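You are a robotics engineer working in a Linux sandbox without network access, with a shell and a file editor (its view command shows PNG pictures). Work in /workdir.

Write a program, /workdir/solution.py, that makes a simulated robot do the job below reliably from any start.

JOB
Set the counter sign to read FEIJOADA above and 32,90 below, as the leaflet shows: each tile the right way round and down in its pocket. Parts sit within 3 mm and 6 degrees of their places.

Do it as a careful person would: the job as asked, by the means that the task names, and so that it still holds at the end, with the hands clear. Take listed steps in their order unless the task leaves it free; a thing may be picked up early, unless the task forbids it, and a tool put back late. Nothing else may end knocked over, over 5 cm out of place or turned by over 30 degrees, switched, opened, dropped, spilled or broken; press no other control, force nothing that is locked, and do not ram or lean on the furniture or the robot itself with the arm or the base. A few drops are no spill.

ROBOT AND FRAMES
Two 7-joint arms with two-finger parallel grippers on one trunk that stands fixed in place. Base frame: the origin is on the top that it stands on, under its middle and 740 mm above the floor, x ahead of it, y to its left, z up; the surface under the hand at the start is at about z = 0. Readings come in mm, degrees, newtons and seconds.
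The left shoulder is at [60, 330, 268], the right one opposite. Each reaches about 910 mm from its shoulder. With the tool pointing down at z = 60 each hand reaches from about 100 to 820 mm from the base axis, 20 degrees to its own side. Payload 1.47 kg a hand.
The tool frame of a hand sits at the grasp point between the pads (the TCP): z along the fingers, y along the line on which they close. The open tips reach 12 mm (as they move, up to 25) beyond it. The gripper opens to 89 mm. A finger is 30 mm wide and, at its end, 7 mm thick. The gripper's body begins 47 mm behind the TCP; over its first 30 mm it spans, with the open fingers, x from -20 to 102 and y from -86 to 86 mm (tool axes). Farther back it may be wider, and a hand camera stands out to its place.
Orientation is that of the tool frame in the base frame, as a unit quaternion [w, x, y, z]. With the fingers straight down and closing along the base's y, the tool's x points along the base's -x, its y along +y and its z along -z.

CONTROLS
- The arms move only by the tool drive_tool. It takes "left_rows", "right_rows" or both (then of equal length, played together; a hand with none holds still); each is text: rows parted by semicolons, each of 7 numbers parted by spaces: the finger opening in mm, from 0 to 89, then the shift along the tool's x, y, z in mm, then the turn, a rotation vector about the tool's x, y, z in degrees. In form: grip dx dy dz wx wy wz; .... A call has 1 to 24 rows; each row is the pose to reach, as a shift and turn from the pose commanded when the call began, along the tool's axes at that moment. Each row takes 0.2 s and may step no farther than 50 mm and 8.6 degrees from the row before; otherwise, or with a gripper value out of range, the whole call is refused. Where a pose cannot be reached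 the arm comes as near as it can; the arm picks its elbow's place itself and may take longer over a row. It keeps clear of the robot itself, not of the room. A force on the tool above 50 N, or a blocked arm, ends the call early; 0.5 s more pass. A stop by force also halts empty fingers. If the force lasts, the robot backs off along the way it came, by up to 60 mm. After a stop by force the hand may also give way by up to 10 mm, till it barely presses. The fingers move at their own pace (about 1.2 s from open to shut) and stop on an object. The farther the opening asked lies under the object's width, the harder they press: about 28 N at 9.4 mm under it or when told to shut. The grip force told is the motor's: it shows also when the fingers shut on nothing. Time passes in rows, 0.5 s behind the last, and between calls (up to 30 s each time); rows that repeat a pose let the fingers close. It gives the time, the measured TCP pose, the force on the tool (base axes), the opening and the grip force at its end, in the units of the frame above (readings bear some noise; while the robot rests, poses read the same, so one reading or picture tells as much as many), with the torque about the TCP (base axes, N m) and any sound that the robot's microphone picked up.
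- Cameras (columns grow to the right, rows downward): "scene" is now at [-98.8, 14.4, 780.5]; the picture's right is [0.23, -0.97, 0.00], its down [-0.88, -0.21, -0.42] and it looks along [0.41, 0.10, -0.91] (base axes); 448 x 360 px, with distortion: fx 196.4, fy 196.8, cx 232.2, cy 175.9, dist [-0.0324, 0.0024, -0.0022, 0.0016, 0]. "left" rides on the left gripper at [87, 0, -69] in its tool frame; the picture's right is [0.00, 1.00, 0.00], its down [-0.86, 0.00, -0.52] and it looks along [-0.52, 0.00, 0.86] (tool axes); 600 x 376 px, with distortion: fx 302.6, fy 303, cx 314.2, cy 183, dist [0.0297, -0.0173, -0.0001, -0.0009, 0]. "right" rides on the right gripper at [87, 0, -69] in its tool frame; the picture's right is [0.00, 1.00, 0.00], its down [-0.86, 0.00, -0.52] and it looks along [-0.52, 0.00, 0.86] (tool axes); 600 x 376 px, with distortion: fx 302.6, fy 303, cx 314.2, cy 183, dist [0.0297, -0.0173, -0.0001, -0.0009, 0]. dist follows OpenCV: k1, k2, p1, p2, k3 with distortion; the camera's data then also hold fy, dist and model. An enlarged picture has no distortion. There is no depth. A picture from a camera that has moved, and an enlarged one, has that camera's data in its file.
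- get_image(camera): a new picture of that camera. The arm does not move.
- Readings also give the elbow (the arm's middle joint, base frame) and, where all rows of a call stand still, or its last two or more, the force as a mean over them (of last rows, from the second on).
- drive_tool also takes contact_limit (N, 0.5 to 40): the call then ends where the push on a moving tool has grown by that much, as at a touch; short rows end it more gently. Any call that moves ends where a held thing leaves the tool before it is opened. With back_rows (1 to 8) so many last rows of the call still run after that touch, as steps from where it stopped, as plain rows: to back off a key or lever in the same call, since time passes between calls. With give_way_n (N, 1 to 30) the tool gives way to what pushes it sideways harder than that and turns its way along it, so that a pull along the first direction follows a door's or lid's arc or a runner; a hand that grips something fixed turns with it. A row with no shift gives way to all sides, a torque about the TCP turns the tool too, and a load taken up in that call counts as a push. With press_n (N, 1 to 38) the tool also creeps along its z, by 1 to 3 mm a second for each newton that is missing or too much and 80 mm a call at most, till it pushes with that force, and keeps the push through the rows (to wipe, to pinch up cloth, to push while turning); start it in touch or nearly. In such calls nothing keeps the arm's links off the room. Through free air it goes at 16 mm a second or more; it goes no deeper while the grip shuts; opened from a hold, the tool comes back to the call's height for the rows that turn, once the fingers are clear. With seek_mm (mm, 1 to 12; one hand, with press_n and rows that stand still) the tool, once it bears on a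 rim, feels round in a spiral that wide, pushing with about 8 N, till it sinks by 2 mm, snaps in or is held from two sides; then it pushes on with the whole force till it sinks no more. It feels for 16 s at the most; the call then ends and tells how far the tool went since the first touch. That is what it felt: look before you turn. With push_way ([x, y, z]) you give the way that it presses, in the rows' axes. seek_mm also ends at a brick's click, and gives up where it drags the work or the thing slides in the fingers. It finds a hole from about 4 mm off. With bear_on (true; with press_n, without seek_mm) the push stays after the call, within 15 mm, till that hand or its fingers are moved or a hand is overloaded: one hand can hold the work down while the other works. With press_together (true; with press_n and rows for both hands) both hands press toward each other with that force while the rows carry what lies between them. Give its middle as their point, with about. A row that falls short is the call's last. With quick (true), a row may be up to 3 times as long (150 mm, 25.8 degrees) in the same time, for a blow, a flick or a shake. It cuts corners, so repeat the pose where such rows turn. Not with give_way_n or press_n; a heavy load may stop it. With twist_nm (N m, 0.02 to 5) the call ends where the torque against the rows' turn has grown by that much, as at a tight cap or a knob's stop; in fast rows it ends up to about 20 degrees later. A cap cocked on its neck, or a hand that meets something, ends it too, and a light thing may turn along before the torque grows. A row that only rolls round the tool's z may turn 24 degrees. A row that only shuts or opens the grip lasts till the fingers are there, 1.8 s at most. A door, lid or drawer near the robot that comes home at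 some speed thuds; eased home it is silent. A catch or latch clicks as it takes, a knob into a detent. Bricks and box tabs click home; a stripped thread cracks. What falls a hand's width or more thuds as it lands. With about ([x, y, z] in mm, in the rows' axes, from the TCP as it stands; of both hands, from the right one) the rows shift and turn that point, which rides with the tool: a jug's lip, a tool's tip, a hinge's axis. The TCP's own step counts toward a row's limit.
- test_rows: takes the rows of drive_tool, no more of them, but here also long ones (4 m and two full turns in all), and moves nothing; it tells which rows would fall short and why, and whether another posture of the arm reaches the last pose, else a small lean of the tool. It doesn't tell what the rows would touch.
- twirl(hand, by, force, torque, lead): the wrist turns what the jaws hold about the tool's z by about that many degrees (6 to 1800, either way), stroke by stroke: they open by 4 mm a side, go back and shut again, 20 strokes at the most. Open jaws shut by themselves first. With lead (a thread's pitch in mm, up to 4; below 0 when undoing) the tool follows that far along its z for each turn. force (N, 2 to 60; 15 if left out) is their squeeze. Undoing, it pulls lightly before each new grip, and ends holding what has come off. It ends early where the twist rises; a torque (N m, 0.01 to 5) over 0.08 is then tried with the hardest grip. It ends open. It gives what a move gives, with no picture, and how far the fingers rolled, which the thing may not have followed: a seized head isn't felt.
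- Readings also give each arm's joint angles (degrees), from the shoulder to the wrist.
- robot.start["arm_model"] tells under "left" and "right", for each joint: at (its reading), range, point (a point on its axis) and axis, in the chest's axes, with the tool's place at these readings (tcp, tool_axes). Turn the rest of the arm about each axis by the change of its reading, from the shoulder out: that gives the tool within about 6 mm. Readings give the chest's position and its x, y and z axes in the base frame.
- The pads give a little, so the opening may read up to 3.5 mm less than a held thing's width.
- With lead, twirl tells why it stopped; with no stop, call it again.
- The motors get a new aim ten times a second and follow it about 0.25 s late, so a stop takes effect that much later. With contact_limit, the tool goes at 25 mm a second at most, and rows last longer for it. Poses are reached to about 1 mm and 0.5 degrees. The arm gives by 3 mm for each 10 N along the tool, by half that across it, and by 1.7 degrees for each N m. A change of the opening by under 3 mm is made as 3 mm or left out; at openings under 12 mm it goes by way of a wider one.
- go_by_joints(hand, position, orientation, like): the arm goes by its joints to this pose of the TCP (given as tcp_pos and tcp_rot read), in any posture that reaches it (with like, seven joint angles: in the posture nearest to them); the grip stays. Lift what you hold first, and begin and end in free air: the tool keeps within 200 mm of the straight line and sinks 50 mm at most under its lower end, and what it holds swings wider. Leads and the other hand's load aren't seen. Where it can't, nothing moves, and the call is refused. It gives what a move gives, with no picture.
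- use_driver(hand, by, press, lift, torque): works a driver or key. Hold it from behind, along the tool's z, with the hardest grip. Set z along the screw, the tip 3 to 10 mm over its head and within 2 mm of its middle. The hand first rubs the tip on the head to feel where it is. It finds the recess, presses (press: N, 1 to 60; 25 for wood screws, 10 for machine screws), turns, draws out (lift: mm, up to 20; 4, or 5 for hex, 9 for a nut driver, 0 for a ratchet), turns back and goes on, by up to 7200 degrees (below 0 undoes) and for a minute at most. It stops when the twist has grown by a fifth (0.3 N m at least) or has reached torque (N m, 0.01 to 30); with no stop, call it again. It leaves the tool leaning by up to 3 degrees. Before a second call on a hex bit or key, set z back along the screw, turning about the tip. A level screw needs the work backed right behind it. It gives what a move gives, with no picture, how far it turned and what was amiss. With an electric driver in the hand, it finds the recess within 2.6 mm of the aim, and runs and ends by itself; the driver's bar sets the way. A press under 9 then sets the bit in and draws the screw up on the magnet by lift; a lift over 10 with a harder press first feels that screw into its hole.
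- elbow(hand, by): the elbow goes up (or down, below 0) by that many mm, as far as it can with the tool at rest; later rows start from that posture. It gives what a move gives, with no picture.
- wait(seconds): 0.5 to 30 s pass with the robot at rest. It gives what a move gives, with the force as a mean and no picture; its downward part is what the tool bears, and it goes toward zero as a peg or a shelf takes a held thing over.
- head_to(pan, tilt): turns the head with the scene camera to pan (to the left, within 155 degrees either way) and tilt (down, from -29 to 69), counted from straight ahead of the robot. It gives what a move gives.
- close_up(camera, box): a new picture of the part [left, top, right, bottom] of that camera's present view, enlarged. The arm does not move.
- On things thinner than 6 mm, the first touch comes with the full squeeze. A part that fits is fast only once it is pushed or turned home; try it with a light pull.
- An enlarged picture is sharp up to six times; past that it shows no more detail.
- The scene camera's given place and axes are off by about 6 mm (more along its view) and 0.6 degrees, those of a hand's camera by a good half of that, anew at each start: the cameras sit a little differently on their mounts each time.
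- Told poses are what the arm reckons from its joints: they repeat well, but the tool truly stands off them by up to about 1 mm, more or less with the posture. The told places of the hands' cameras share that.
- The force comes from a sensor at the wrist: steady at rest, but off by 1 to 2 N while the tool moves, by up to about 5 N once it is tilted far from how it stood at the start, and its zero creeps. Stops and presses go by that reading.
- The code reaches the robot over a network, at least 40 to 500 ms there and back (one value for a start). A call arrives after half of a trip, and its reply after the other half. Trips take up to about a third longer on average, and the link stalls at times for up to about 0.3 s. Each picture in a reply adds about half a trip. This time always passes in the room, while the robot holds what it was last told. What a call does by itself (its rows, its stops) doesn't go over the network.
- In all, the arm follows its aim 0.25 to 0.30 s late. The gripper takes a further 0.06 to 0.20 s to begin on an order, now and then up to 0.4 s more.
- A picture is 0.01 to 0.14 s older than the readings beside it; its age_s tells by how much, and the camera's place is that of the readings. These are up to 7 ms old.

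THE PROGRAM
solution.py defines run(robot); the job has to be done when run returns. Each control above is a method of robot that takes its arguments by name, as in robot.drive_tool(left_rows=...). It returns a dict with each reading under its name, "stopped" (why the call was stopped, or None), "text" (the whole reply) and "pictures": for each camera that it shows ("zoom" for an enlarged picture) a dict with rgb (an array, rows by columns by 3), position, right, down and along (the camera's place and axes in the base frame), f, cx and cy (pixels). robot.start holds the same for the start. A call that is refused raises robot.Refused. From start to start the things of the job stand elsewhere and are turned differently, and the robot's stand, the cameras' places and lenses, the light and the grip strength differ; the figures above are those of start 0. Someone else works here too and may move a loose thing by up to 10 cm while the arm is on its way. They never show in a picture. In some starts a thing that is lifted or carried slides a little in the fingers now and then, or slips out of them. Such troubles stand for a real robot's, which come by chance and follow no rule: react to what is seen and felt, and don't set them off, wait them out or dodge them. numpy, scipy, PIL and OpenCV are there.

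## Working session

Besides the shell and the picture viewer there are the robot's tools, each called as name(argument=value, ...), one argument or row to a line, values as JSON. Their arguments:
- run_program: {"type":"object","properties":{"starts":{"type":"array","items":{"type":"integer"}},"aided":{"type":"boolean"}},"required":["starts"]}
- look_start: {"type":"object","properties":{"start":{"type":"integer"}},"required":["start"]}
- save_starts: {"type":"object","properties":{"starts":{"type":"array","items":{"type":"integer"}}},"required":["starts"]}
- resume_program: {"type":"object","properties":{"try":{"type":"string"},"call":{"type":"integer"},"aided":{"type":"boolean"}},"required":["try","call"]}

Start 0 reads:
clock: 0.0
left_tcp_pos: [378.4, 100.6, 299.4]
left_tcp_rot: [0.0, 0.0, 1.0, 0.0]
left_wrist_force: [0.0, 0.0, 0.0]
left_ft_torque: [0.0, 0.0, 0.0]
left_finger_gap: 88.8
left_gripper_force: 0.0
left_joint angles: [49.4, -17.2, -11.9, 122.3, -3.6, 74.6, -141.0]
left_elbow: [44.1, 365.0, 563.1]
right_tcp_pos: [373.2, -274.5, 361.4]
right_tcp_rot: [0.001, 0.001, 1.0, 0.0]
right_wrist_force: [0.0, 0.0, 0.0]
right_ft_torque: [0.0, 0.0, 0.0]
right_finger_gap: 88.8
right_gripper_force: 0.0
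right_joint angles: [73.3, -45.7, -39.0, 121.4, -27.0, 96.3, -139.4]
right_elbow: [39.2, -513.0, 502.0]
chest position: [0.1, 0.1, 267.9]
chest axes: [[1.0, -0.0002, 0.0], [0.0002, 1.0, 0.0], [0.0, 0.0, 1.0]]
head pan, tilt: [13.3, 65.2]
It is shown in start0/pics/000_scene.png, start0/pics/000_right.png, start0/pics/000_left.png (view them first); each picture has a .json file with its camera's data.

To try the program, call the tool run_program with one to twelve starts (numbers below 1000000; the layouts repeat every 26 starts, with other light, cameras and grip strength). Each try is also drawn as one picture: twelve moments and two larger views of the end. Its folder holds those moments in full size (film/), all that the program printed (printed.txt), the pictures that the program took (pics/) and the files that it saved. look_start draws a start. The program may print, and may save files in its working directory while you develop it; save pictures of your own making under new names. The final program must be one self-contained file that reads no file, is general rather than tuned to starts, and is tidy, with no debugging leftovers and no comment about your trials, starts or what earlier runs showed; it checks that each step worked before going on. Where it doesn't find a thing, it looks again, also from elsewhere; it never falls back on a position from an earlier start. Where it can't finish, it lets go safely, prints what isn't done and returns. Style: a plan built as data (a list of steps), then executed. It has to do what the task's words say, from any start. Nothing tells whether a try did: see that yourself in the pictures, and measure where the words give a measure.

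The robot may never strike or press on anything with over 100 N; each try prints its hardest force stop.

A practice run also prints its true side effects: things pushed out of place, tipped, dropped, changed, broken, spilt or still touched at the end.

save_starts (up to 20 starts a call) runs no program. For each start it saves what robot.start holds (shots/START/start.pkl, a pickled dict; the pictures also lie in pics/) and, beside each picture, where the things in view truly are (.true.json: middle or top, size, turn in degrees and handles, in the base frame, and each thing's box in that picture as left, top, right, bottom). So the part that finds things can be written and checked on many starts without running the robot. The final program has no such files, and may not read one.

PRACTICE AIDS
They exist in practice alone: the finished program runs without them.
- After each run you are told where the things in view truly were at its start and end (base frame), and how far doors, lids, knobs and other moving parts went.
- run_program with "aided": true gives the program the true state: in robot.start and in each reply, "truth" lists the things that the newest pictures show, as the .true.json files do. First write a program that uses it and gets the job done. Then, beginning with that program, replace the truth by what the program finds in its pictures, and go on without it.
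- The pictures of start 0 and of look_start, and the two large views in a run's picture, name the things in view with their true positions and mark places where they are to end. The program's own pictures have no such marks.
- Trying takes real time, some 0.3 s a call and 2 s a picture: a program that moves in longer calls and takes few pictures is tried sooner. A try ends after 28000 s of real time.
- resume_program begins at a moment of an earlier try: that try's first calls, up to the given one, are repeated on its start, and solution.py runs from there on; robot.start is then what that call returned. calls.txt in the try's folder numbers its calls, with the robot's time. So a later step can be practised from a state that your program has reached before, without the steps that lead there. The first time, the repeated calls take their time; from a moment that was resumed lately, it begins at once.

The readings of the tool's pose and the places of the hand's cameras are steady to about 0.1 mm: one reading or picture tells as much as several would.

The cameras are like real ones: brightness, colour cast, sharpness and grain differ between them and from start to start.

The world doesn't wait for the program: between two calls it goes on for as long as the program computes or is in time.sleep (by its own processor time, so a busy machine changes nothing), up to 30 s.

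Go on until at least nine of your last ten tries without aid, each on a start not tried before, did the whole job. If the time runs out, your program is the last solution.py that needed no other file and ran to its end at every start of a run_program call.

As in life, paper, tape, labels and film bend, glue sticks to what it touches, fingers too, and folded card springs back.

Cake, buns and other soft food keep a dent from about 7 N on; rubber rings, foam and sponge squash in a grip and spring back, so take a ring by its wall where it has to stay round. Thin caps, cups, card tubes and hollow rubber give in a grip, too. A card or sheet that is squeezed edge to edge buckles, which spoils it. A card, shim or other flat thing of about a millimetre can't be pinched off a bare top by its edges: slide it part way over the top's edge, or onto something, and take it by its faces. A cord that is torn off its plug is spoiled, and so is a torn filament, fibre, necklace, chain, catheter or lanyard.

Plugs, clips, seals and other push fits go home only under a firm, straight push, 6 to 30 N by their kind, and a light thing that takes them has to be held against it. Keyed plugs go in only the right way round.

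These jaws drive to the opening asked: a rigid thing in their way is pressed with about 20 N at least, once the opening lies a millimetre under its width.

```bash
cd /workdir; ls -laR . | head -50; cat start0/pics/*.json; nproc; free -g; python3 -c "import cv2, scipy, numpy, PIL; print(cv2.__version__, scipy.__version__, numpy.__version__, PIL.__version__)"; python3 --version
```

```text
.:
total 16
drwxr-xr-x  4 agent agent 4096 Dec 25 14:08 .
drwxr-xr-x 22 root  root  4096 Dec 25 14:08 ..
drwxr-xr-x  2 agent agent 4096 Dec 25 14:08 pics
drwxr-xr-x  3 agent agent 4096 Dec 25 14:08 start0

./pics:
total 8
drwxr-xr-x 2 agent agent 4096 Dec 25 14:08 .
drwxr-xr-x 4 agent agent 4096 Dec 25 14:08 ..

./start0:
total 12
drwxr-xr-x 3 agent agent 4096 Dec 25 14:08 .
drwxr-xr-x 4 agent agent 4096 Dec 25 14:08 ..
drwxr-xr-x 2 agent agent 4096 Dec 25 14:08 pics

./start0/pics:
total 784
drwxr-xr-x 2 agent agent   4096 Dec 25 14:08 .
drwxr-xr-x 3 agent agent   4096 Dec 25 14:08 ..
-rw-r--r-- 1 agent agent    271 Jan  1  1970 000_left.json
-rw-r--r-- 1 agent agent 277840 Jan  1  1970 000_left.png
-rw-r--r-- 1 agent agent    270 Jan  1  1970 000_right.json
-rw-r--r-- 1 agent agent 267811 Jan  1  1970 000_right.png
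-rw-r--r-- 1 agent agent    270 Jan  1  1970 000_scene.json
-rw-r--r-- 1 agent agent 232366 Jan  1  1970 000_scene.png
{"position": [292.4, 101.6, 369.3], "right": [-0.0007, 1.0, 0.0008], "down": [0.8558, 0.0001, 0.5172], "along": [0.5172, 0.001, -0.8558], "f": 302.6, "cx": 314.2, "cy": 183.0, "fy": 303.0, "dist": [0.0297, -0.0173, -0.0001, -0.0009, 0], "model": "radial", "age_s": 0.019}{"position": [286.3, -274.6, 431.7], "right": [0.0, 1.0, 0.0001], "down": [0.8551, -0.0001, 0.5184], "along": [0.5184, 0.0001, -0.8551], "f": 302.6, "cx": 314.2, "cy": 183.0, "fy": 303.0, "dist": [0.0297, -0.0173, -0.0001, -0.0009, 0], "model": "radial", "age_s": 0.042}{"position": [-98.8, 14.4, 780.5], "right": [0.229, -0.9734, 0.0], "down": [-0.8839, -0.208, -0.4189], "along": [0.4077, 0.0959, -0.908], "f": 196.4, "cx": 232.2, "cy": 175.9, "fy": 196.8, "dist": [-0.0324, 0.0024, -0.0022, 0.0016, 0], "model": "radial", "age_s": 0.028}2
               total        used        free      shared  buff/cache   available
Mem:               3           0           3           0           0           3
Swap:              0           0           0
4.12.0 1.16.1 2.3.5 12.3.0
Python 3.13.15
```

View /workdir/start0/pics/000_scene.png

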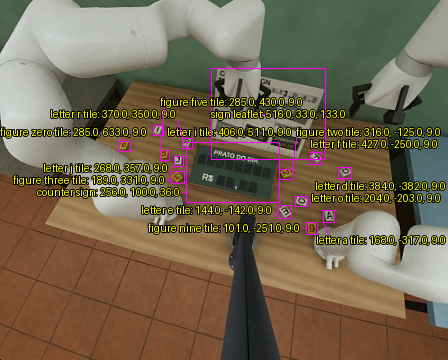

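View /workdir/start0/pics/000_left.png

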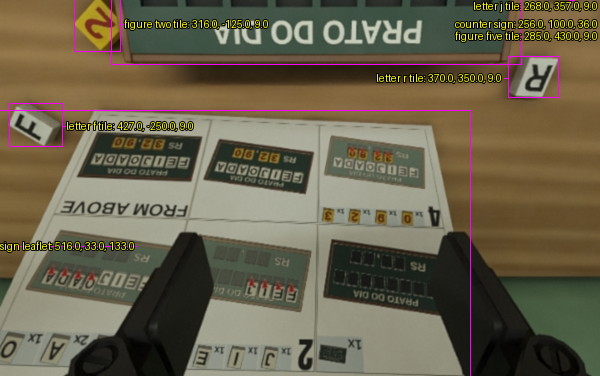

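View /workdir/start0/pics/000_right.png

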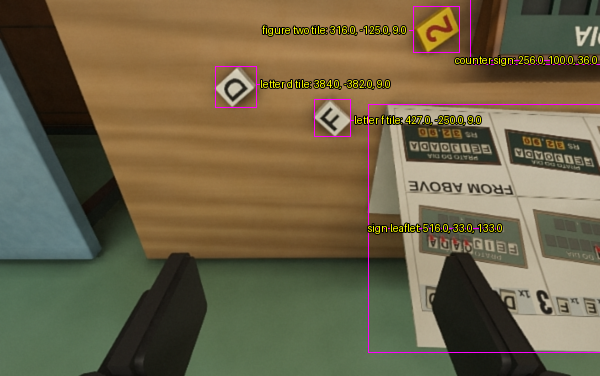

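save_starts(
  starts=[0,1,2,3,4,5,6,7,8,9,10,11,12],
)

```text
shots/0: start.pkl, pics/000_scene.true.json, pics/000_right.true.json, pics/000_left.true.json
shots/1: start.pkl, pics/000_scene.true.json, pics/000_right.true.json, pics/000_left.true.json
shots/2: start.pkl, pics/000_scene.true.json, pics/000_right.true.json, pics/000_left.true.json
shots/3: start.pkl, pics/000_scene.true.json, pics/000_right.true.json, pics/000_left.true.json
shots/4: start.pkl, pics/000_scene.true.json, pics/000_right.true.json, pics/000_left.true.json
shots/5: start.pkl, pics/000_scene.true.json, pics/000_right.true.json, pics/000_left.true.json
shots/6: start.pkl, pics/000_scene.true.json, pics/000_right.true.json, pics/000_left.true.json
shots/7: start.pkl, pics/000_scene.true.json, pics/000_right.true.json, pics/000_left.true.json
shots/8: start.pkl, pics/000_scene.true.json, pics/000_right.true.json, pics/000_left.true.json
shots/9: start.pkl, pics/000_scene.true.json, pics/000_right.true.json, pics/000_left.true.json
shots/10: start.pkl, pics/000_scene.true.json, pics/000_right.true.json, pics/000_left.true.json
shots/11: start.pkl, pics/000_scene.true.json, pics/000_right.true.json, pics/000_left.true.json
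shots/12: start.pkl, pics/000_scene.true.json, pics/000_right.true.json, pics/000_left.true.json
```

look_start(
  start=1,
)

```text
clock: 0.0
left_tcp_pos: [359.9, 291.5, 317.0]
left_tcp_rot: [0.0, -0.001, 1.0, 0.0]
left_wrist_force: [0.0, 0.0, 0.0]
left_ft_torque: [0.0, 0.0, 0.0]
left_finger_gap: 88.7
left_gripper_force: 0.0
left_joint angles: [78.2, -57.5, -42.6, 130.3, -35.1, 97.2, -133.0]
left_elbow: [49.2, 559.0, 457.9]
right_tcp_pos: [385.8, -67.8, 346.8]
right_tcp_rot: [0.0, 0.001, 1.0, 0.0]
right_wrist_force: [0.0, 0.0, 0.0]
right_ft_torque: [0.0, 0.0, 0.0]
right_finger_gap: 88.7
right_gripper_force: 0.1
right_joint angles: [37.2, -11.6, 1.5, 109.8, 0.3, 81.8, -141.3]
right_elbow: [53.2, -334.2, 566.0]
chest position: [-0.1, -0.0, 268.1]
chest axes: [[1.0, 0.0, 0.0], [0.0, 1.0, 0.0], [0.0, 0.0, 1.0]]
head pan, tilt: [16.3, 62.4]
pictures: runs/002_start1/pics/000_scene.png, runs/002_start1/pics/000_right.png, runs/002_start1/pics/000_left.png
```

```bash
cd /workdir; ls shots/0 shots/0/pics; cat shots/0/pics/000_scene.true.json; echo; python3 -c "
import pickle
d=pickle.load(open('shots/0/start.pkl','rb'))
for k,v in d.items():
    if k=='pictures':
        for c,p in v.items(): print(c,{a:(b if a!='rgb' else b.shape) for a,b in p.items()})
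    else: print(k,':',v)
"
```

```text
shots/0:
pics
start.pkl

shots/0/pics:
000_left.json
000_left.png
000_left.true.json
000_right.json
000_right.png
000_right.true.json
000_scene.json
000_scene.png
000_scene.true.json
{"time_s": 0.0, "things": [{"name": "letter f tile", "centre": [427.0, -250.0, 9.0], "size": [32.0, 42.0, 18.0], "yaw": 137.0, "tilt": 0, "foot_top_z": [0.0, 18.0], "box": [310, 152, 321, 164]}, {"name": "letter e tile", "centre": [144.0, -142.0, 9.0], "size": [32.0, 42.0, 18.0], "yaw": 133.0, "tilt": 0, "foot_top_z": [0.0, 18.0], "box": [278, 205, 291, 218]}, {"name": "letter i tile", "centre": [406.0, 511.0, 9.0], "size": [32.0, 42.0, 18.0], "yaw": -89.0, "tilt": 0, "foot_top_z": [0.0, 18.0], "box": [153, 125, 163, 135]}, {"name": "letter j tile", "centre": [268.0, 357.0, 9.0], "size": [32.0, 42.0, 18.0], "yaw": -74.0, "tilt": 0, "foot_top_z": [0.0, 18.0], "box": [174, 156, 183, 166]}, {"name": "letter o tile", "centre": [204.0, -203.0, 9.0], "size": [32.0, 42.0, 18.0], "yaw": -5.0, "tilt": 0, "foot_top_z": [0.0, 18.0], "box": [295, 196, 307, 206]}, {"name": "letter d tile", "centre": [384.0, -382.0, 9.0], "size": [32.0, 42.0, 18.0], "yaw": -142.0, "tilt": 0, "foot_top_z": [0.0, 18.0], "box": [338, 167, 351, 178]}, {"name": "letter a tile", "centre": [168.0, -317.0, 9.0], "size": [32.0, 42.0, 18.0], "yaw": -77.0, "tilt": 0, "foot_top_z": [0.0, 18.0], "box": [323, 210, 334, 222]}, {"name": "figure three tile", "centre": [189.0, 331.0, 9.0], "size": [32.0, 42.0, 18.0], "yaw": 149.0, "tilt": 0, "foot_top_z": [0.0, 18.0], "box": [171, 171, 184, 183]}, {"name": "figure two tile", "centre": [316.0, -125.0, 9.0], "size": [32.0, 42.0, 18.0], "yaw": -145.0, "tilt": 0, "foot_top_z": [0.0, 18.0], "box": [279, 169, 292, 179]}, {"name": "figure nine tile", "centre":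 [101.0, -251.0, 9.0], "size": [32.0, 42.0, 18.0], "yaw": -82.0, "tilt": 0, "foot_top_z": [0.0, 18.0], "box": [306, 222, 317, 234]}, {"name": "figure zero tile", "centre": [285.0, 633.0, 9.0], "size": [32.0, 42.0, 18.0], "yaw": 93.0, "tilt": 0, "foot_top_z": [0.0, 18.0], "box": [119, 141, 130, 151]}, {"name": "sign leaflet", "centre": [516.0, 33.0, 133.0], "size": [420.0, 193.0, 265.0], "yaw": -93.0, "tilt": 0, "foot_top_z": [0.0, 265.0], "box": [211, 68, 325, 159]}, {"name": "counter sign", "centre": [256.0, 100.0, 36.0], "size": [360.0, 182.0, 72.0], "yaw": -90.0, "tilt": 0, "foot_top_z": [0.0, 72.0], "box": [186, 142, 279, 202]}, {"name": "letter r tile", "centre": [370.0, 350.0, 9.0], "size": [32.0, 42.0, 18.0], "yaw": -93.0, "tilt": 0, "foot_top_z": [0.0, 18.0], "box": [182, 138, 192, 148]}, {"name": "figure five tile", "centre": [285.0, 430.0, 9.0], "size": [32.0, 42.0, 18.0], "yaw": -83.0, "tilt": 0, "foot_top_z": [0.0, 18.0], "box": [160, 150, 169, 160]}]}
stopped : None
text : clock: 0.0
left_tcp_pos: [378.4, 100.6, 299.4]
left_tcp_rot: [0.0, 0.0, 1.0, 0.0]
left_wrist_force: [0.0, 0.0, 0.0]
left_ft_torque: [0.0, 0.0, 0.0]
left_finger_gap: 88.8
left_gripper_force: 0.0
left_joint angles: [49.4, -17.2, -11.9, 122.3, -3.6, 74.6, -141.0]
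left_elbow: [44.1, 365.0, 563.1]
right_tcp_pos: [373.2, -274.5, 361.4]
right_tcp_rot: [0.001, 0.001, 1.0, 0.0]
right_wrist_force: [0.0, 0.0, 0.0]
right_ft_torque: [0.0, 0.0, 0.0]
right_finger_gap: 88.8
right_gripper_force: 0.0
right_joint angles: [73.3, -45.7, -39.0, 121.4, -27.0, 96.3, -139.4]
right_elbow: [39.2, -513.0, 502.0]
chest position: [0.1, 0.1, 267.9]
chest axes: [[1.0, -0.0002, 0.0], [0.0002, 1.0, 0.0], [0.0, 0.0, 1.0]]
head pan, tilt: [13.3, 65.2]
clock : 0.0
left_tcp_pos : [378.4, 100.6, 299.4]
left_tcp_rot : [0.0, 0.0, 1.0, 0.0]
left_wrist_force : [0.0, 0.0, 0.0]
left_ft_torque : [0.0, 0.0, 0.0]
left_finger_gap : 88.8
left_gripper_force : 0.0
left_joint angles : [49.4, -17.2, -11.9, 122.3, -3.6, 74.6, -141.0]
left_elbow : [44.1, 365.0, 563.1]
right_tcp_pos : [373.2, -274.5, 361.4]
right_tcp_rot : [0.001, 0.001, 1.0, 0.0]
right_wrist_force : [0.0, 0.0, 0.0]
right_ft_torque : [0.0, 0.0, 0.0]
right_finger_gap : 88.8
right_gripper_force : 0.0
right_joint angles : [73.3, -45.7, -39.0, 121.4, -27.0, 96.3, -139.4]
right_elbow : [39.2, -513.0, 502.0]
chest position : [0.1, 0.1, 267.9]
chest axes : [[1.0, -0.0002, 0.0], [0.0002, 1.0, 0.0], [0.0, 0.0, 1.0]]
head pan, tilt : [13.3, 65.2]
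scene {'position': array([-98.8,  14.4, 780.5]), 'right': array([ 0.229 , -0.9734,  0.    ]), 'down': array([-0.8839, -0.208 , -0.4189]), 'along': array([ 0.4077,  0.0959, -0.908 ]), 'f': 196.4, 'cx': 232.2, 'cy': 175.9, 'fy': 196.8, 'dist': array([-0.0324,  0.0024, -0.0022,  0.0016,  0.    ]), 'model': 'radial', 'age_s': 0.028, 'rgb': (360, 448, 3)}
right {'position': array([ 286.3, -274.6,  431.7]), 'right': array([0.e+00, 1.e+00, 1.e-04]), 'down': array([ 8.551e-01, -1.000e-04,  5.184e-01]), 'along': array([ 5.184e-01,  1.000e-04, -8.551e-01]), 'f': 302.6, 'cx': 314.2, 'cy': 183.0, 'fy': 303.0, 'dist': array([ 0.0297, -0.0173, -0.0001, -0.0009,  0.    ]), 'model': 'radial', 'age_s': 0.042, 'rgb': (376, 600, 3)}
left {'position': array([292.4, 101.6, 369.3]), 'right': array([-7.e-04,  1.e+00,  8.e-04]), 'down': array([8.558e-01, 1.000e-04, 5.172e-01]), 'along': array([ 0.5172,  0.001 , -0.8558]), 'f': 302.6, 'cx': 314.2, 'cy': 183.0, 'fy': 303.0, 'dist': array([ 0.0297, -0.0173, -0.0001, -0.0009,  0.    ]), 'model': 'radial', 'age_s': 0.019, 'rgb': (376, 600, 3)}
arm_model : {'left': {'at': [49.43, -17.18, -11.9, 122.33, -3.63, 74.57, -140.98], 'range': [[-175.0, 175.0], [-116.0, 118.0], [-175.0, 175.0], [-3.0, 181.0], [-175.0, 175.0], [-95.0, 178.0], [-175.0, 175.0]], 'point': [[60.0, 330.0, 0.0], [60.0, 330.0, 0.0], [3.7, 395.7, 280.0], [43.9, 365.5, 295.1], [319.5, 148.5, 278.3], [319.5, 148.5, 278.3], [378.5, 100.7, 181.2]], 'axis': [[0.0, 0.0, -1.0], [0.7596, 0.6504, 0.0], [0.1921, -0.2243, -0.9554], [0.6151, 0.7861, -0.0609], [-0.7488, 0.6067, 0.2668], [0.6295, 0.777, 0.0001], [0.0006, -0.0006, 1.0]], 'slides': [False, False, False, False, False, False, False], 'tcp': [378.4, 100.8, 31.4], 'tool_axes': [[-1.0, -0.0001, 0.0006], [-0.0001, 1.0, 0.0006], [-0.0006, 0.0006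, -1.0]]}, 'right': {'at': [73.26, -45.73, -39.03, 121.43, -27.03, 96.32, -139.43], 'range': [[-175.0, 175.0], [-116.0, 118.0], [-175.0, 175.0], [-3.0, 181.0], [-175.0, 175.0], [-95.0, 178.0], [-175.0, 175.0]], 'point': [[60.0, -330.0, 0.0], [60.0, -330.0, 0.0], [-0.4, -530.9, 204.6], [39.4, -513.2, 233.8], [315.2, -323.6, 340.3], [315.2, -323.6, 340.3], [373.1, -274.3, 243.3]], 'axis': [[0.0, 0.0, 1.0], [-0.9576, 0.288, 0.0], [-0.2062, -0.6857, 0.6981], [-0.6173, 0.6447, 0.4509], [0.7554, 0.6459, 0.1106], [-0.6498, 0.7601, -0.0009], [0.001, -0.0003, -1.0]], 'slides': [False, False, False, False, False, False, False], 'tcp': [373.2, -274.3, 93.6], 'tool_axes': [[-1.0, 0.0007, -0.001], [0.0007, 1.0, -0.0003], [0.001, -0.0003, -1.0]]}}
```

save_starts(
  starts=[13,14,15,16,17,18,19,20,21,22,23,24,25],
)

```text
shots/13: start.pkl, pics/000_scene.true.json, pics/000_right.true.json, pics/000_left.true.json
shots/14: start.pkl, pics/000_scene.true.json, pics/000_right.true.json, pics/000_left.true.json
shots/15: start.pkl, pics/000_scene.true.json, pics/000_right.true.json, pics/000_left.true.json
shots/16: start.pkl, pics/000_scene.true.json, pics/000_right.true.json, pics/000_left.true.json
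shots/17: start.pkl, pics/000_scene.true.json, pics/000_right.true.json, pics/000_left.true.json
shots/18: start.pkl, pics/000_scene.true.json, pics/000_right.true.json, pics/000_left.true.json
shots/19: start.pkl, pics/000_scene.true.json, pics/000_right.true.json, pics/000_left.true.json
shots/20: start.pkl, pics/000_scene.true.json, pics/000_right.true.json, pics/000_left.true.json
shots/21: start.pkl, pics/000_scene.true.json, pics/000_right.true.json, pics/000_left.true.json
shots/22: start.pkl, pics/000_scene.true.json, pics/000_right.true.json, pics/000_left.true.json
shots/23: start.pkl, pics/000_scene.true.json, pics/000_right.true.json, pics/000_left.true.json
shots/24: start.pkl, pics/000_scene.true.json, pics/000_right.true.json, pics/000_left.true.json
shots/25: start.pkl, pics/000_scene.true.json, pics/000_right.true.json, pics/000_left.true.json
```

```bash
cd /workdir; python3 -c "
import json,glob
for s in range(26):
    T={}
    for f in glob.glob(f'shots/{s}/pics/*.true.json'):
        for t in json.load(open(f))['things']: T.setdefault(t['name'],[]).append(t)
    sc=json.load(open(f'shots/{s}/pics/000_scene.true.json'))['things']
    print('--',s,len(sc))
    for t in sc:
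        if 'tile' not in t['name']: print('   ',t['name'],t['centre'],t['size'],t['yaw'])
    print('    '+'; '.join(f\"{t['name'].split()[1]} {t['centre'][0]:.0f},{t['centre'][1]:.0f},{t['centre'][2]:.0f} y{t['yaw']:.0f}\"+(f\" tilt{t['tilt']}\" if t['tilt'] else '') for t in sc if 'tile' in t['name']))
    print('    missing', set(T)-set(t['name'] for t in sc), set(tuple(t['size']) for t in sc if 'tile' in t['name']))
"

```

```text
-- 0 15
    sign leaflet [516.0, 33.0, 133.0] [420.0, 193.0, 265.0] -93.0
    counter sign [256.0, 100.0, 36.0] [360.0, 182.0, 72.0] -90.0
    f 427,-250,9 y137; e 144,-142,9 y133; i 406,511,9 y-89; j 268,357,9 y-74; o 204,-203,9 y-5; d 384,-382,9 y-142; a 168,-317,9 y-77; three 189,331,9 y149; two 316,-125,9 y-145; nine 101,-251,9 y-82; zero 285,633,9 y93; r 370,350,9 y-93; five 285,430,9 y-83
    missing set() {(32.0, 42.0, 18.0)}
-- 1 15
    counter sign [306.0, 250.0, 36.0] [360.0, 182.0, 72.0] -90.0
    sign leaflet [566.0, 132.0, 133.0] [420.0, 193.0, 265.0] -90.0
    f 457,-174,9 y110; e 255,-38,9 y-76; i 462,603,9 y-57; j 281,496,9 y92; o 369,-8,9 y-37; a 199,592,9 y82; d 338,-165,9 y-69; a 294,-246,9 y171; two 297,-94,9 y-92; nine 113,49,9 y-29; zero 298,783,9 y15; r 420,500,9 y-93; five 335,580,9 y-83
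    missing set() {(32.0, 42.0, 18.0)}
-- 2 14
    counter sign [306.0, 100.0, 36.0] [360.0, 182.0, 72.0] -90.0
    sign leaflet [590.0, 26.0, 133.0] [420.0, 193.0, 265.0] -81.0
    f 453,-297,9 y148; e 120,-137,9 y172; i 494,454,9 y-139; j 310,351,9 y-83; o 361,-138,9 y84; d 256,-283,9 y134; a 105,-244,9 y-60; three 176,349,9 y-98; two 333,-208,9 y9; nine 265,-198,9 y-78; zero 247,582,9 y-124; r 420,350,9 y-93
    missing set() {(32.0, 42.0, 18.0)}
-- 3 15
    sign leaflet [606.0, 132.0, 133.0] [420.0, 193.0, 265.0] -79.0
    counter sign [306.0, 150.0, 36.0] [360.0, 182.0, 72.0] -90.0
    f 455,-197,9 y33; e 174,-146,9 y110; i 551,439,9 y-48; j 216,384,9 y90; o 285,-104,9 y-95; d 528,-252,9 y-103; a 343,-307,9 y142; three 247,478,9 y157; two 384,-188,9 y-179; nine 267,-246,9 y-85; zero 348,548,9 y-87; r 420,400,9 y-93; five 335,480,9 y-83
    missing set() {(32.0, 42.0, 18.0)}
-- 4 14
    sign leaflet [575.0, -18.0, 133.0] [420.0, 193.0, 265.0] -92.0
    counter sign [306.0, 50.0, 36.0] [360.0, 182.0, 72.0] -90.0
    f 524,-288,9 y-129; e 132,-101,9 y105; i 564,317,9 y-5; j 243,308,9 y-96; o 358,-223,9 y-63; a 328,315,9 y-168; d 350,-471,9 y-121; three 124,208,9 y130; two 400,-320,9 y173; nine 275,-227,9 y-86; zero 502,441,9 y-110; r 420,300,9 y-93
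    missing set() {(32.0, 42.0, 18.0)}
-- 5 16
    sign leaflet [562.0, 264.0, 133.0] [420.0, 193.0, 265.0] -86.0
    counter sign [256.0, 300.0, 36.0] [360.0, 182.0, 72.0] -90.0
    f 328,-108,9 y-41; e -2,104,9 y-129; i 459,652,9 y105; j 156,547,9 y19; o 313,68,9 y-118; a 137,636,9 y-133; d 197,-68,9 y97; a 129,-170,9 y-93; three 103,425,9 y-8; two 299,-40,9 y-34; nine 80,-108,9 y6; zero 370,736,9 y49; p 200,710,9 y-100; five 285,630,9 y-83
    missing set() {(32.0, 42.0, 18.0)}
-- 6 13
    sign leaflet [560.0, -18.0, 133.0] [420.0, 193.0, 265.0] -84.0
    counter sign [256.0, 0.0, 36.0] [360.0, 182.0, 72.0] -90.0
    f 440,-286,9 y17; e 94,-203,9 y-164; i 512,323,9 y160; j 202,235,9 y-25; o 273,-224,9 y-121; a 44,234,9 y75; three 134,222,9 y54; two 372,-321,9 y63; nine 183,-257,9 y-111; zero 437,444,9 y-52; r 370,250,9 y-93
    missing set() {(32.0, 42.0, 18.0)}
-- 7 14
    sign leaflet [556.0, 246.0, 133.0] [420.0, 193.0, 265.0] -86.0
    counter sign [306.0, 250.0, 36.0] [360.0, 182.0, 72.0] -90.0
    f 477,-77,9 y72; e 213,-124,9 y140; i 500,561,9 y63; o 372,-2,9 y-156; a 356,520,9 y-91; d 479,-249,9 y74; a 164,-218,9 y93; two 312,-87,9 y39; nine 251,31,9 y-70; zero 413,597,9 y-88; r 420,500,9 y-93; five 335,580,9 y-83
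    missing set() {(32.0, 42.0, 18.0)}
-- 8 15
    counter sign [306.0, 0.0, 36.0] [360.0, 182.0, 72.0] -90.0
    sign leaflet [580.0, 32.0, 133.0] [420.0, 193.0, 265.0] -85.0
    f 483,-256,9 y42; e 176,-148,9 y-159; i 449,383,9 y44; j 348,230,9 y-174; o 303,-237,9 y-148; a 176,317,9 y36; d 196,-238,9 y-178; a 77,-243,9 y-26; three 268,238,9 y-28; two 439,-326,9 y-172; nine 252,-308,9 y148; zero 355,433,9 y62; r 420,250,9 y-93
    missing set() {(32.0, 42.0, 18.0)}
-- 9 16
    sign leaflet [538.0, -193.0, 133.0] [420.0, 193.0, 265.0] -106.0
    counter sign [256.0, -100.0, 36.0] [360.0, 182.0, 72.0] -90.0
    f 423,-507,9 y99; e 176,-332,9 y93; i 557,221,9 y168; j 266,125,9 y62; o 314,-357,9 y-4; a 70,116,9 y148; d 254,-571,9 y53; a 74,-485,9 y-114; three 109,2,9 y-41; two 338,-476,9 y-150; nine 230,-405,9 y24; zero 380,289,9 y5; r 370,150,9 y-93; five 285,230,9 y-83
    missing set() {(32.0, 42.0, 18.0)}
-- 10 14
    counter sign [306.0, 150.0, 36.0] [360.0, 182.0, 72.0] -90.0
    sign leaflet [597.0, 165.0, 133.0] [420.0, 193.0, 265.0] -81.0
    f 462,-196,9 y-116; e 144,-17,9 y70; i 493,513,9 y-131; j 346,397,9 y8; o 402,-81,9 y170; d 271,-288,9 y-65; a 240,-218,9 y98; three 181,412,9 y-51; two 315,-136,9 y23; nine 111,-219,9 y-56; zero 355,641,9 y94; r 420,400,9 y-93
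    missing set() {(32.0, 42.0, 18.0)}
-- 11 14
    counter sign [306.0, 150.0, 36.0] [360.0, 182.0, 72.0] -90.0
    sign leaflet [607.0, 130.0, 133.0] [420.0, 193.0, 265.0] -96.0
    f 444,-129,9 y-78; e 210,-71,9 y-1; i 570,481,9 y-26; j 351,413,9 y-78; o 286,-96,9 y-176; d 346,-224,9 y90; a 179,-295,9 y-135; three 231,380,9 y-147; two 352,-123,9 y-85; nine 202,-187,9 y-15; zero 237,497,9 y94; r 420,400,9 y-93
    missing set() {(32.0, 42.0, 18.0)}
-- 12 15
    counter sign [306.0, 50.0, 36.0] [360.0, 182.0, 72.0] -90.0
    sign leaflet [607.0, 143.0, 133.0] [420.0, 193.0, 265.0] -99.0
    f 491,-152,9 y-1; e 150,-71,9 y43; i 412,394,9 y-149; j 342,308,9 y-9; o 339,-218,9 y-166; a 220,334,9 y99; d 359,-383,9 y-112; a 259,-220,9 y68; three 62,245,9 y1; two 442,-213,9 y-10; nine 176,-177,9 y-74; zero 406,482,9 y9; r 420,300,9 y-93
    missing set() {(32.0, 42.0, 18.0)}
-- 13 14
    counter sign [306.0, 50.0, 36.0] [360.0, 182.0, 72.0] -90.0
    sign leaflet [569.0, -2.0, 133.0] [420.0, 193.0, 265.0] -84.0
    f 492,-315,9 y164; e 237,-195,9 y79; i 556,312,9 y50; j 278,281,9 y-30; o 367,-205,9 y118; a 194,329,9 y-1; d 350,-446,9 y117; a 278,-348,9 y-85; three 97,157,9 y38; two 401,-287,9 y-12; nine 173,-311,9 y157; zero 397,443,9 y-80
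    missing set() {(32.0, 42.0, 18.0)}
-- 14 14
    counter sign [306.0, 250.0, 36.0] [360.0, 182.0, 72.0] -90.0
    sign leaflet [571.0, 157.0, 133.0] [420.0, 193.0, 265.0] -102.0
    f 367,-129,9 y141; e 98,-16,9 y105; i 402,599,9 y-108; j 324,520,9 y177; o 308,-28,9 y52; d 453,-255,9 y127; a 346,-231,9 y-125; two 377,11,9 y-79; nine 224,-97,9 y100; zero 233,731,9 y146; r 420,500,9 y-93; five 335,580,9 y-83
    missing set() {(32.0, 42.0, 18.0)}
-- 15 15
    sign leaflet [577.0, 166.0, 133.0] [420.0, 193.0, 265.0] -89.0
    counter sign [306.0, 50.0, 36.0] [360.0, 182.0, 72.0] -90.0
    f 536,-282,9 y94; e 182,-177,9 y-57; i 488,465,9 y-122; j 347,309,9 y-121; o 482,-145,9 y-106; d 298,-341,9 y-2; a 226,-337,9 y-49; three 164,196,9 y121; two 298,-172,9 y-15; nine 130,-257,9 y7; zero 355,488,9 y-84; r 420,300,9 y-93; five 335,380,9 y-83
    missing set() {(32.0, 42.0, 18.0)}
-- 16 15
    sign leaflet [597.0, 38.0, 133.0] [420.0, 193.0, 265.0] -95.0
    counter sign [306.0, 50.0, 36.0] [360.0, 182.0, 72.0] -90.0
    f 408,-266,9 y-8; e 295,-188,9 y58; i 418,368,9 y106; j 321,309,9 y97; o 441,-99,9 y-34; a 261,352,9 y-180; d 458,-333,9 y-115; a 279,-425,9 y137; three 157,223,9 y118; two 257,-314,9 y79; nine 163,-224,9 y-106; zero 391,500,9 y-92; r 420,300,9 y-93
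    missing set() {(32.0, 42.0, 18.0)}
-- 17 16
    sign leaflet [590.0, 187.0, 133.0] [420.0, 193.0, 265.0] -92.0
    counter sign [306.0, 150.0, 36.0] [360.0, 182.0, 72.0] -90.0
    f 428,-170,9 y129; e 299,-88,9 y-105; i 556,506,9 y-134; j 294,375,9 y71; o 467,-71,9 y-2; a 248,447,9 y-88; d 412,-314,9 y61; a 177,-307,9 y165; three 162,401,9 y-77; two 237,-189,9 y39; nine 171,-222,9 y-148; zero 301,641,9 y-58; r 420,400,9 y-93; five 335,480,9 y-83
    missing set() {(32.0, 42.0, 18.0)}
-- 18 14
    sign leaflet [551.0, 87.0, 133.0] [420.0, 193.0, 265.0] -78.0
    counter sign [256.0, 150.0, 36.0] [360.0, 182.0, 72.0] -90.0
    f 359,-130,9 y142; e 100,-134,9 y-61; i 367,461,9 y43; j 266,393,9 y-131; o 214,-98,9 y159; d 339,-306,9 y-37; a 218,-335,9 y-87; three 187,392,9 y-116; two 267,-239,9 y-138; nine 182,-270,9 y155; zero 294,577,9 y-15; r 370,400,9 y-93
    missing set() {(32.0, 42.0, 18.0)}
-- 19 15
    sign leaflet [585.0, 202.0, 133.0] [420.0, 193.0, 265.0] -91.0
    counter sign [306.0, 150.0, 36.0] [360.0, 182.0, 72.0] -90.0
    f 449,-230,9 y153; e 148,-2,9 y1; i 494,528,9 y5; j 337,401,9 y-168; o 426,-77,9 y75; d 315,-284,9 y-129; a 111,-205,9 y86; three 169,381,9 y-108; two 316,-78,9 y5; nine 168,-73,9 y172; zero 501,616,9 y102; r 420,400,9 y-93; five 335,480,9 y-83
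    missing set() {(32.0, 42.0, 18.0)}
-- 20 15
    sign leaflet [526.0, 281.0, 133.0] [420.0, 193.0, 265.0] -105.0
    counter sign [256.0, 300.0, 36.0] [360.0, 182.0, 72.0] -90.0
    f 486,6,9 y-32; e 11,233,9 y-32; i 454,673,9 y-102; j 284,525,9 y-101; o 230,35,9 y-171; a 135,613,9 y-156; d 352,-85,9 y-13; a 219,-87,9 y26; two 166,9,9 y34; nine 31,88,9 y-45; zero 375,632,9 y-64; r 370,550,9 y-93; five 285,630,9 y-83
    missing set() {(32.0, 42.0, 18.0)}
-- 21 12
    counter sign [306.0, 250.0, 36.0] [360.0, 182.0, 72.0] -90.0
    sign leaflet [580.0, 355.0, 133.0] [420.0, 193.0, 265.0] -97.0
    f 436,52,9 y-81; e 170,140,9 y-61; i 406,633,9 y72; j 301,506,9 y126; o 267,26,9 y-128; d 371,-230,9 y72; a 277,-136,9 y-31; two 382,-114,9 y-16; nine 124,40,9 y99; zero 418,696,9 y-112
    missing set() {(32.0, 42.0, 18.0)}
-- 22 13
    counter sign [306.0, 250.0, 36.0] [360.0, 182.0, 72.0] -90.0
    sign leaflet [576.0, 237.0, 133.0] [420.0, 193.0, 265.0] -91.0
    f 429,-31,9 y68; e 205,-77,9 y-17; i 415,606,9 y-48; j 256,496,9 y159; o 335,-8,9 y-162; d 344,-280,9 y-8; a 208,-217,9 y-58; two 458,-93,9 y83; nine 285,-84,9 y-85; zero 347,712,9 y-165; r 420,500,9 y-93
    missing set() {(32.0, 42.0, 18.0)}
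-- 23 15
    counter sign [306.0, 100.0, 36.0] [360.0, 182.0, 72.0] -90.0
    sign leaflet [580.0, 152.0, 133.0] [420.0, 193.0, 265.0] -92.0
    f 446,-209,9 y174; e 105,-51,9 y106; i 612,426,9 y65; j 308,344,9 y-83; o 449,-123,9 y-150; a 195,435,9 y155; d 283,-384,9 y16; a 161,-351,9 y154; three 167,305,9 y-115; two 252,-137,9 y-139; nine 355,-276,9 y101; zero 331,526,9 y67; r 420,350,9 y-93
    missing set() {(32.0, 42.0, 18.0)}
-- 24 15
    counter sign [306.0, 100.0, 36.0] [360.0, 182.0, 72.0] -90.0
    sign leaflet [586.0, 70.0, 133.0] [420.0, 193.0, 265.0] -76.0
    f 536,-215,9 y50; e 173,-93,9 y47; i 502,422,9 y74; j 307,331,9 y-109; o 289,-141,9 y-113; a 180,418,9 y-120; d 425,-286,9 y171; a 155,-277,9 y121; three 159,335,9 y118; two 395,-222,9 y15; nine 302,-247,9 y66; zero 542,506,9 y122; r 420,350,9 y-93
    missing set() {(32.0, 42.0, 18.0)}
-- 25 13
    sign leaflet [565.0, 308.0, 133.0] [420.0, 193.0, 265.0] -83.0
    counter sign [256.0, 200.0, 36.0] [360.0, 182.0, 72.0] -90.0
    f 392,-183,9 y-5; e 209,-51,9 y162; i 384,579,9 y156; j 305,437,9 y-12; o 343,-75,9 y-133; d 208,-223,9 y161; a 21,-194,9 y-79; two 297,-179,9 y-6; nine 116,-175,9 y-49; zero 248,470,9 y-6; r 370,450,9 y-93
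    missing set() {(32.0, 42.0, 18.0)}
```

```bash
cd /workdir; mkdir -p view; python3 -c "
import pickle,cv2,numpy as np
ims=[pickle.load(open(f'shots/{s}/start.pkl','rb'))['pictures']['scene']['rgb'] for s in range(26)]
print(set(i.shape for i in ims))
for k in range(2):
    sub=[cv2.resize(i,(448,360)) for i in ims[k*12:k*12+12]]
    m=np.vstack([np.hstack(sub[r*4:r*4+4]) for r in range(3)])
    cv2.imwrite(f'view/scenes{k}.png',m[:,:,::-1])
"

```

```text
{(360, 448, 3)}
```

View /workdir/view/scenes0.png

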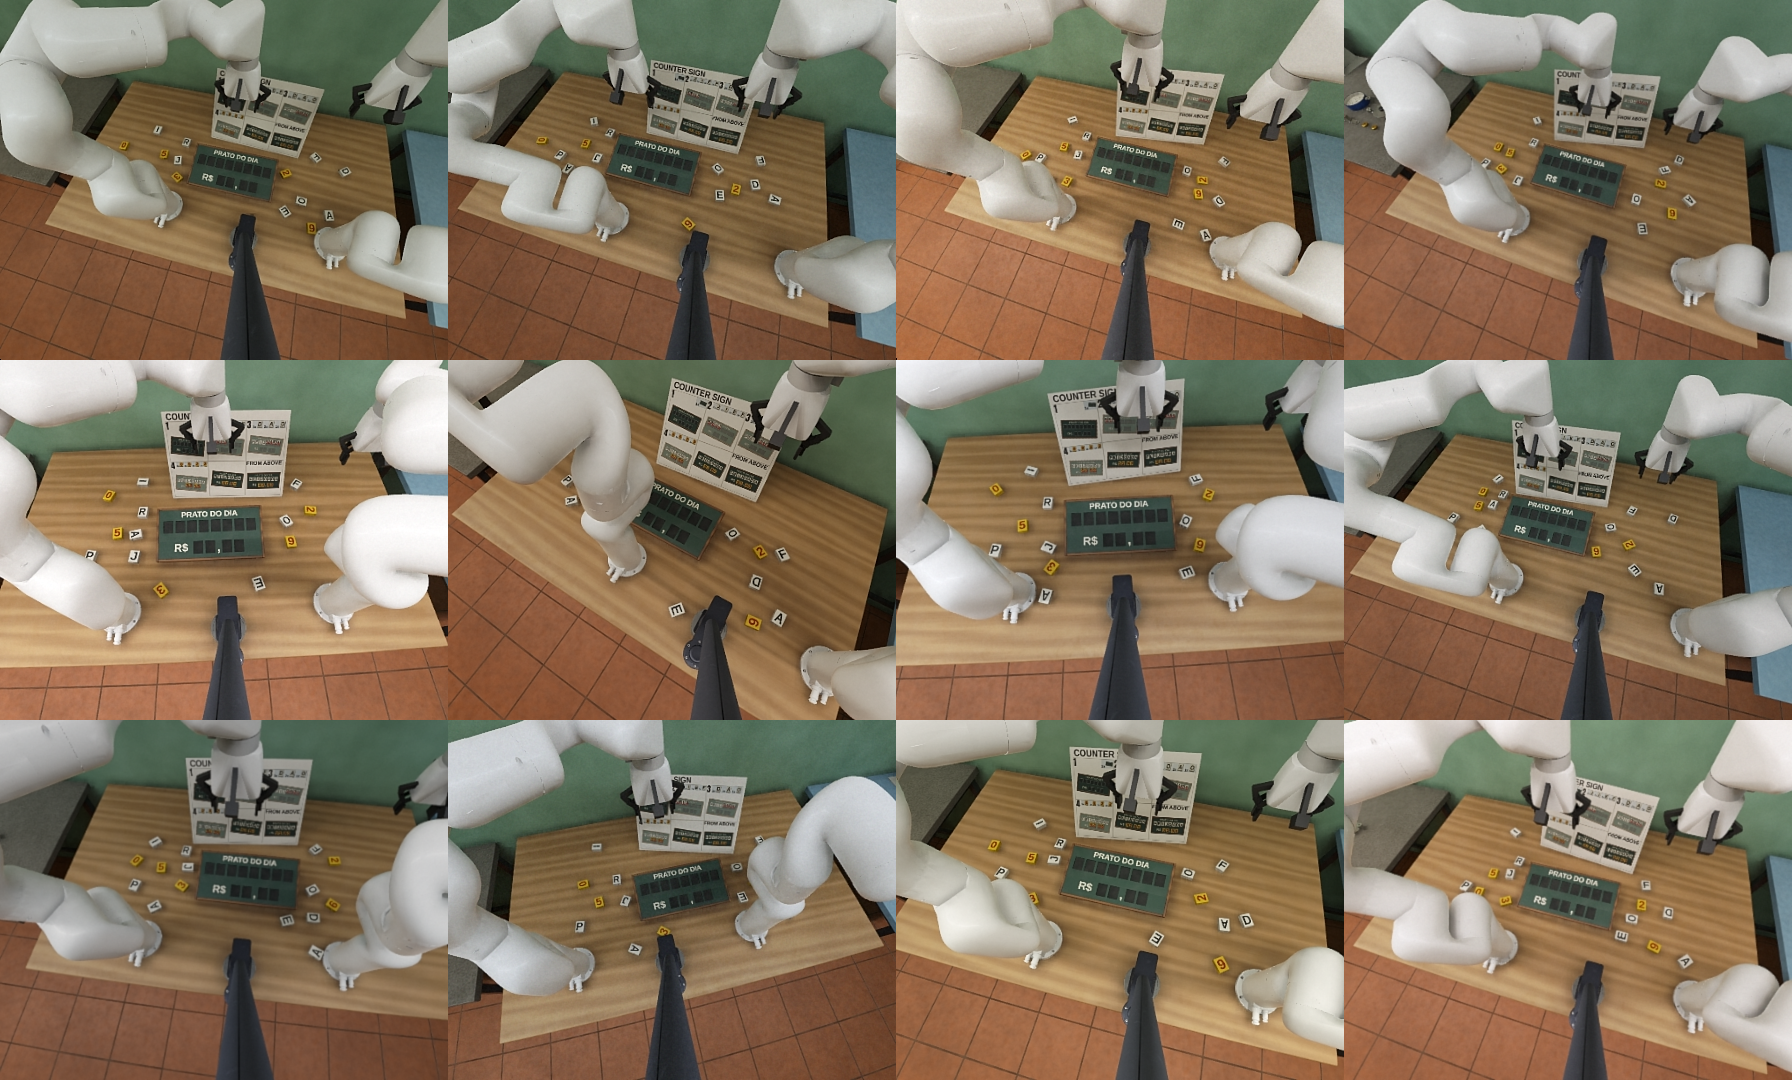

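```bash
cd /workdir; cat > solution.py <<'EOF'
import numpy as np, pickle
from scipy.spatial.transform import Rotation as Rot

def R_of(q): return Rot.from_quat([q[1],q[2],q[3],q[0]]).as_matrix()
def down(yaw, lean=0):
    R=np.array([[-1,0,0],[0,1,0],[0,0,-1.]])
    return Rot.from_euler('z',yaw,degrees=True).as_matrix()@R@Rot.from_euler('y',lean,degrees=True).as_matrix()

def run(robot):
    st={'r':robot.start}
    def move(h,p,R,g=89):
        r=st['r']; p0=np.array(r[h+'_tcp_pos']); R0=R_of(r[h+'_tcp_rot'])
        d=R0.T@(np.array(p)-p0); w=Rot.from_matrix(R0.T@R).as_rotvec(degrees=True)
        n=int(max(np.linalg.norm(d)/40,np.linalg.norm(w)/8,1))+1
        rows=';'.join(' '.join(f'{v:.2f}' for v in [g,*(d*k/n),*(w*k/n)]) for k in range(1,n+1))
        st['r']=robot.drive_tool(**{h+'_rows':rows})
        print(st['r']['text']); print(st['r']['pictures'].keys())
    z=robot.close_up(camera='scene',box=[205,60,335,165]); print(z['text']); print({k:(v.shape if k=='rgb' else v) for k,v in z['pictures']['zoom'].items()})
    z=robot.close_up(camera='scene',box=[180,135,290,210])
    move('left',[300,60,330],down(0,-25))
    z=robot.get_image(camera='left'); print(z['text'])
    for b in ([0,0,300,188],[300,0,600,188],[0,188,300,376],[300,188,600,376]):
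        z=robot.close_up(camera='left',box=b)
    print(z['text']);print({k:(v.shape if k=='rgb' else v) for k,v in z['pictures']['zoom'].items()})
    move('left',[250,100,220],down(0,10))
    z=robot.get_image(camera='left')
    z=robot.close_up(camera='left',box=[150,50,450,238])
    move('left',[250,100,150],down(0,0))
    z=robot.get_image(camera='left')
    z=robot.close_up(camera='left',box=[150,50,450,238])
    move('left',[250,100,250],down(0,0))
    move('left',[250,400,250],down(0,0))
    move('left',[250,400,120],down(0,0))
    z=robot.get_image(camera='left')
    z=robot.close_up(camera='left',box=[150,50,450,238])
    z=robot.close_up(camera='scene',box=[205,60,335,165])
    z=robot.close_up(camera='scene',box=[180,135,290,210])
EOF
```

```text
(no output)
```

run_program(
  starts=[0],
  aided=true,
)

```text
start 0: the program ran to its end; ended at 20 s after 21 calls; force stops 0; side effects: none; picture: runs/004_start0/film.png
truly, at the start (base frame, mm): letter f tile middle [427.0, -250.0, 9.0], turned 137.0 degrees; letter e tile middle [144.0, -142.0, 9.0], turned 133.0 degrees; letter i tile middle [406.0, 511.0, 9.0], turned -89.0 degrees; letter j tile middle [268.0, 357.0, 9.0], turned -74.0 degrees; letter o tile middle [204.0, -203.0, 9.0], turned -5.0 degrees; letter d tile middle [384.0, -382.0, 9.0], turned -142.0 degrees; letter a tile middle [168.0, -317.0, 9.0], turned -77.0 degrees; figure three tile middle [189.0, 331.0, 9.0], turned 149.0 degrees; figure two tile middle [316.0, -125.0, 9.0], turned -145.0 degrees; figure nine tile middle [101.0, -251.0, 9.0], turned -82.0 degrees; figure zero tile middle [285.0, 633.0, 9.0], turned 93.0 degrees; sign leaflet middle [516.0, 33.0, 133.0], turned -93.0 degrees; counter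 sign middle [256.0, 100.0, 36.0], turned -90.0 degrees; letter r tile middle [370.0, 350.0, 9.0], turned -93.0 degrees; figure five tile middle [285.0, 430.0, 9.0], turned -83.0 degrees
truly, at the end (base frame, mm): letter f tile middle [427.0, -250.0, 9.0], turned 137.0 degrees; letter e tile middle [144.0, -142.0, 9.0], turned 133.0 degrees; letter i tile middle [406.0, 511.0, 9.0], turned -89.0 degrees; letter j tile middle [268.0, 357.0, 9.0], turned -74.0 degrees; letter o tile middle [204.0, -203.0, 9.0], turned -5.0 degrees; letter d tile middle [384.0, -382.0, 9.0], turned -142.0 degrees; letter a tile middle [168.0, -317.0, 9.0], turned -77.0 degrees; figure three tile middle [189.0, 331.0, 9.0], turned 149.0 degrees; figure two tile middle [316.0, -125.0, 9.0], turned -145.0 degrees; figure nine tile middle [101.0, -251.0, 9.0], turned -82.0 degrees; figure zero tile middle [285.0, 633.0, 9.0], turned 93.0 degrees; figure five tile middle [285.0, 430.0, 9.0], turned -83.0 degrees; letter p tile middle [200.0, 510.0, 9.0], turned -100.0 degrees; letter r tile middle [370.0, 350.0, 9.0], turned -93.0 degrees; counter sign middle [256.0, 100.0, 36.0], turned -90.0 degrees; sign leaflet middle [516.0, 33.0, 133.0], turned -93.0 degrees
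0, 0.0], [0.0, 0.0, 1.0]]
head pan, tilt: [13.3, 65.2]
dict_keys([])
clock: 13.0
left_tcp_pos: [250.2, 99.6, 249.8]
left_tcp_rot: [0.0, 0.002, 1.0, -0.003]
left_wrist_force: [-0.2, 0.0, -0.4]
left_ft_torque: [-0.01, -0.02, -0.01]
left_finger_gap: 88.8
left_gripper_force: 0.0
left_joint angles: [54.5, -35.6, -3.5, 144.9, -1.9, 70.3, -127.9]
left_elbow: [-11.9, 436.0, 537.1]
right_tcp_pos: [373.2, -274.4, 361.4]
right_tcp_rot: [0.001, 0.001, 1.0, 0.0]
right_wrist_force: [0.2, 0.2, 0.2]
right_ft_torque: [-0.03, 0.03, 0.0]
right_finger_gap: 88.8
right_gripper_force: 0.1
right_joint angles: [73.2, -45.7, -39.0, 121.4, -27.0, 96.3, -139.4]
right_elbow: [39.2, -513.0, 502.0]
left joints allow a turn about the tool's z of: [120.0, -350.0]
chest position: [0.1, 0.1, 267.9]
chest axes: [[1.0, 0.0, 0.0], [0.0, 1.0, 0.0], [0.0, 0.0, 1.0]]
head pan, tilt: [13.3, 65.2]
dict_keys([])
clock: 15.5
left_tcp_pos: [249.5, 400.5, 251.1]
left_tcp_rot: [0.001, 0.0, 1.0, 0.0]
left_wrist_force: [0.0, -0.7, -0.6]
left_ft_torque: [0.11, 0.0, 0.0]
left_finger_gap: 88.8
left_gripper_force: 0.1
left_joint angles: [33.1, -73.5, -31.7, 153.5, -30.5, 96.2, -160.5]
left_elbow: [-149.9, 499.9, 394.0]
right_tcp_pos: [373.1, -274.5, 361.4]
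right_tcp_rot: [0.001, 0.001, 1.0, 0.0]
right_wrist_force: [0.0, 0.0, 0.0]
right_ft_torque: [0.0, -0.01, 0.0]
right_finger_gap: 88.8
right_gripper_force: 0.1
right_joint angles: [73.2, -45.8, -39.0, 121.5, -27.0, 96.3, -139.4]
right_elbow: [39.2, -513.0, 502.0]
left joints allow a turn about the tool's z of: [70.0, -360.0]
chest position: [0.1, 0.1, 267.9]
chest axes: [[1.0, 0.0, 0.0], [0.0, 1.0, 0.0], [0.0, 0.0, 1.0]]
head pan, tilt: [13.3, 65.2]
dict_keys([])
clock: 17.2
left_tcp_pos: [249.0, 399.9, 120.3]
left_tcp_rot: [-0.001, 0.0, 1.0, 0.002]
left_wrist_force: [0.5, 0.0, -0.4]
left_ft_torque: [-0.02, 0.08, 0.01]
left_finger_gap: 88.8
left_gripper_force: 0.0
left_joint angles: [25.4, -73.7, -50.0, 172.0, -48.6, 79.1, -160.7]
left_elbow: [-168.1, 482.9, 383.1]
right_tcp_pos: [373.1, -274.5, 361.3]
right_tcp_rot: [0.001, 0.0, 1.0, 0.0]
right_wrist_force: [0.2, 0.3, 0.1]
right_ft_torque: [-0.04, 0.03, 0.0]
right_finger_gap: 88.8
right_gripper_force: 0.1
right_joint angles: [73.2, -45.8, -39.0, 121.5, -27.0, 96.3, -139.4]
right_elbow: [39.2, -513.0, 502.0]
left joints allow a turn about the tool's z of: [30.0, -360.0]
chest position: [0.1, 0.1, 267.9]
chest axes: [[1.0, 0.0, 0.0], [0.0, 1.0, 0.0], [0.0, 0.0, 1.0]]
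head pan, tilt: [13.3, 65.2]
dict_keys([])
```

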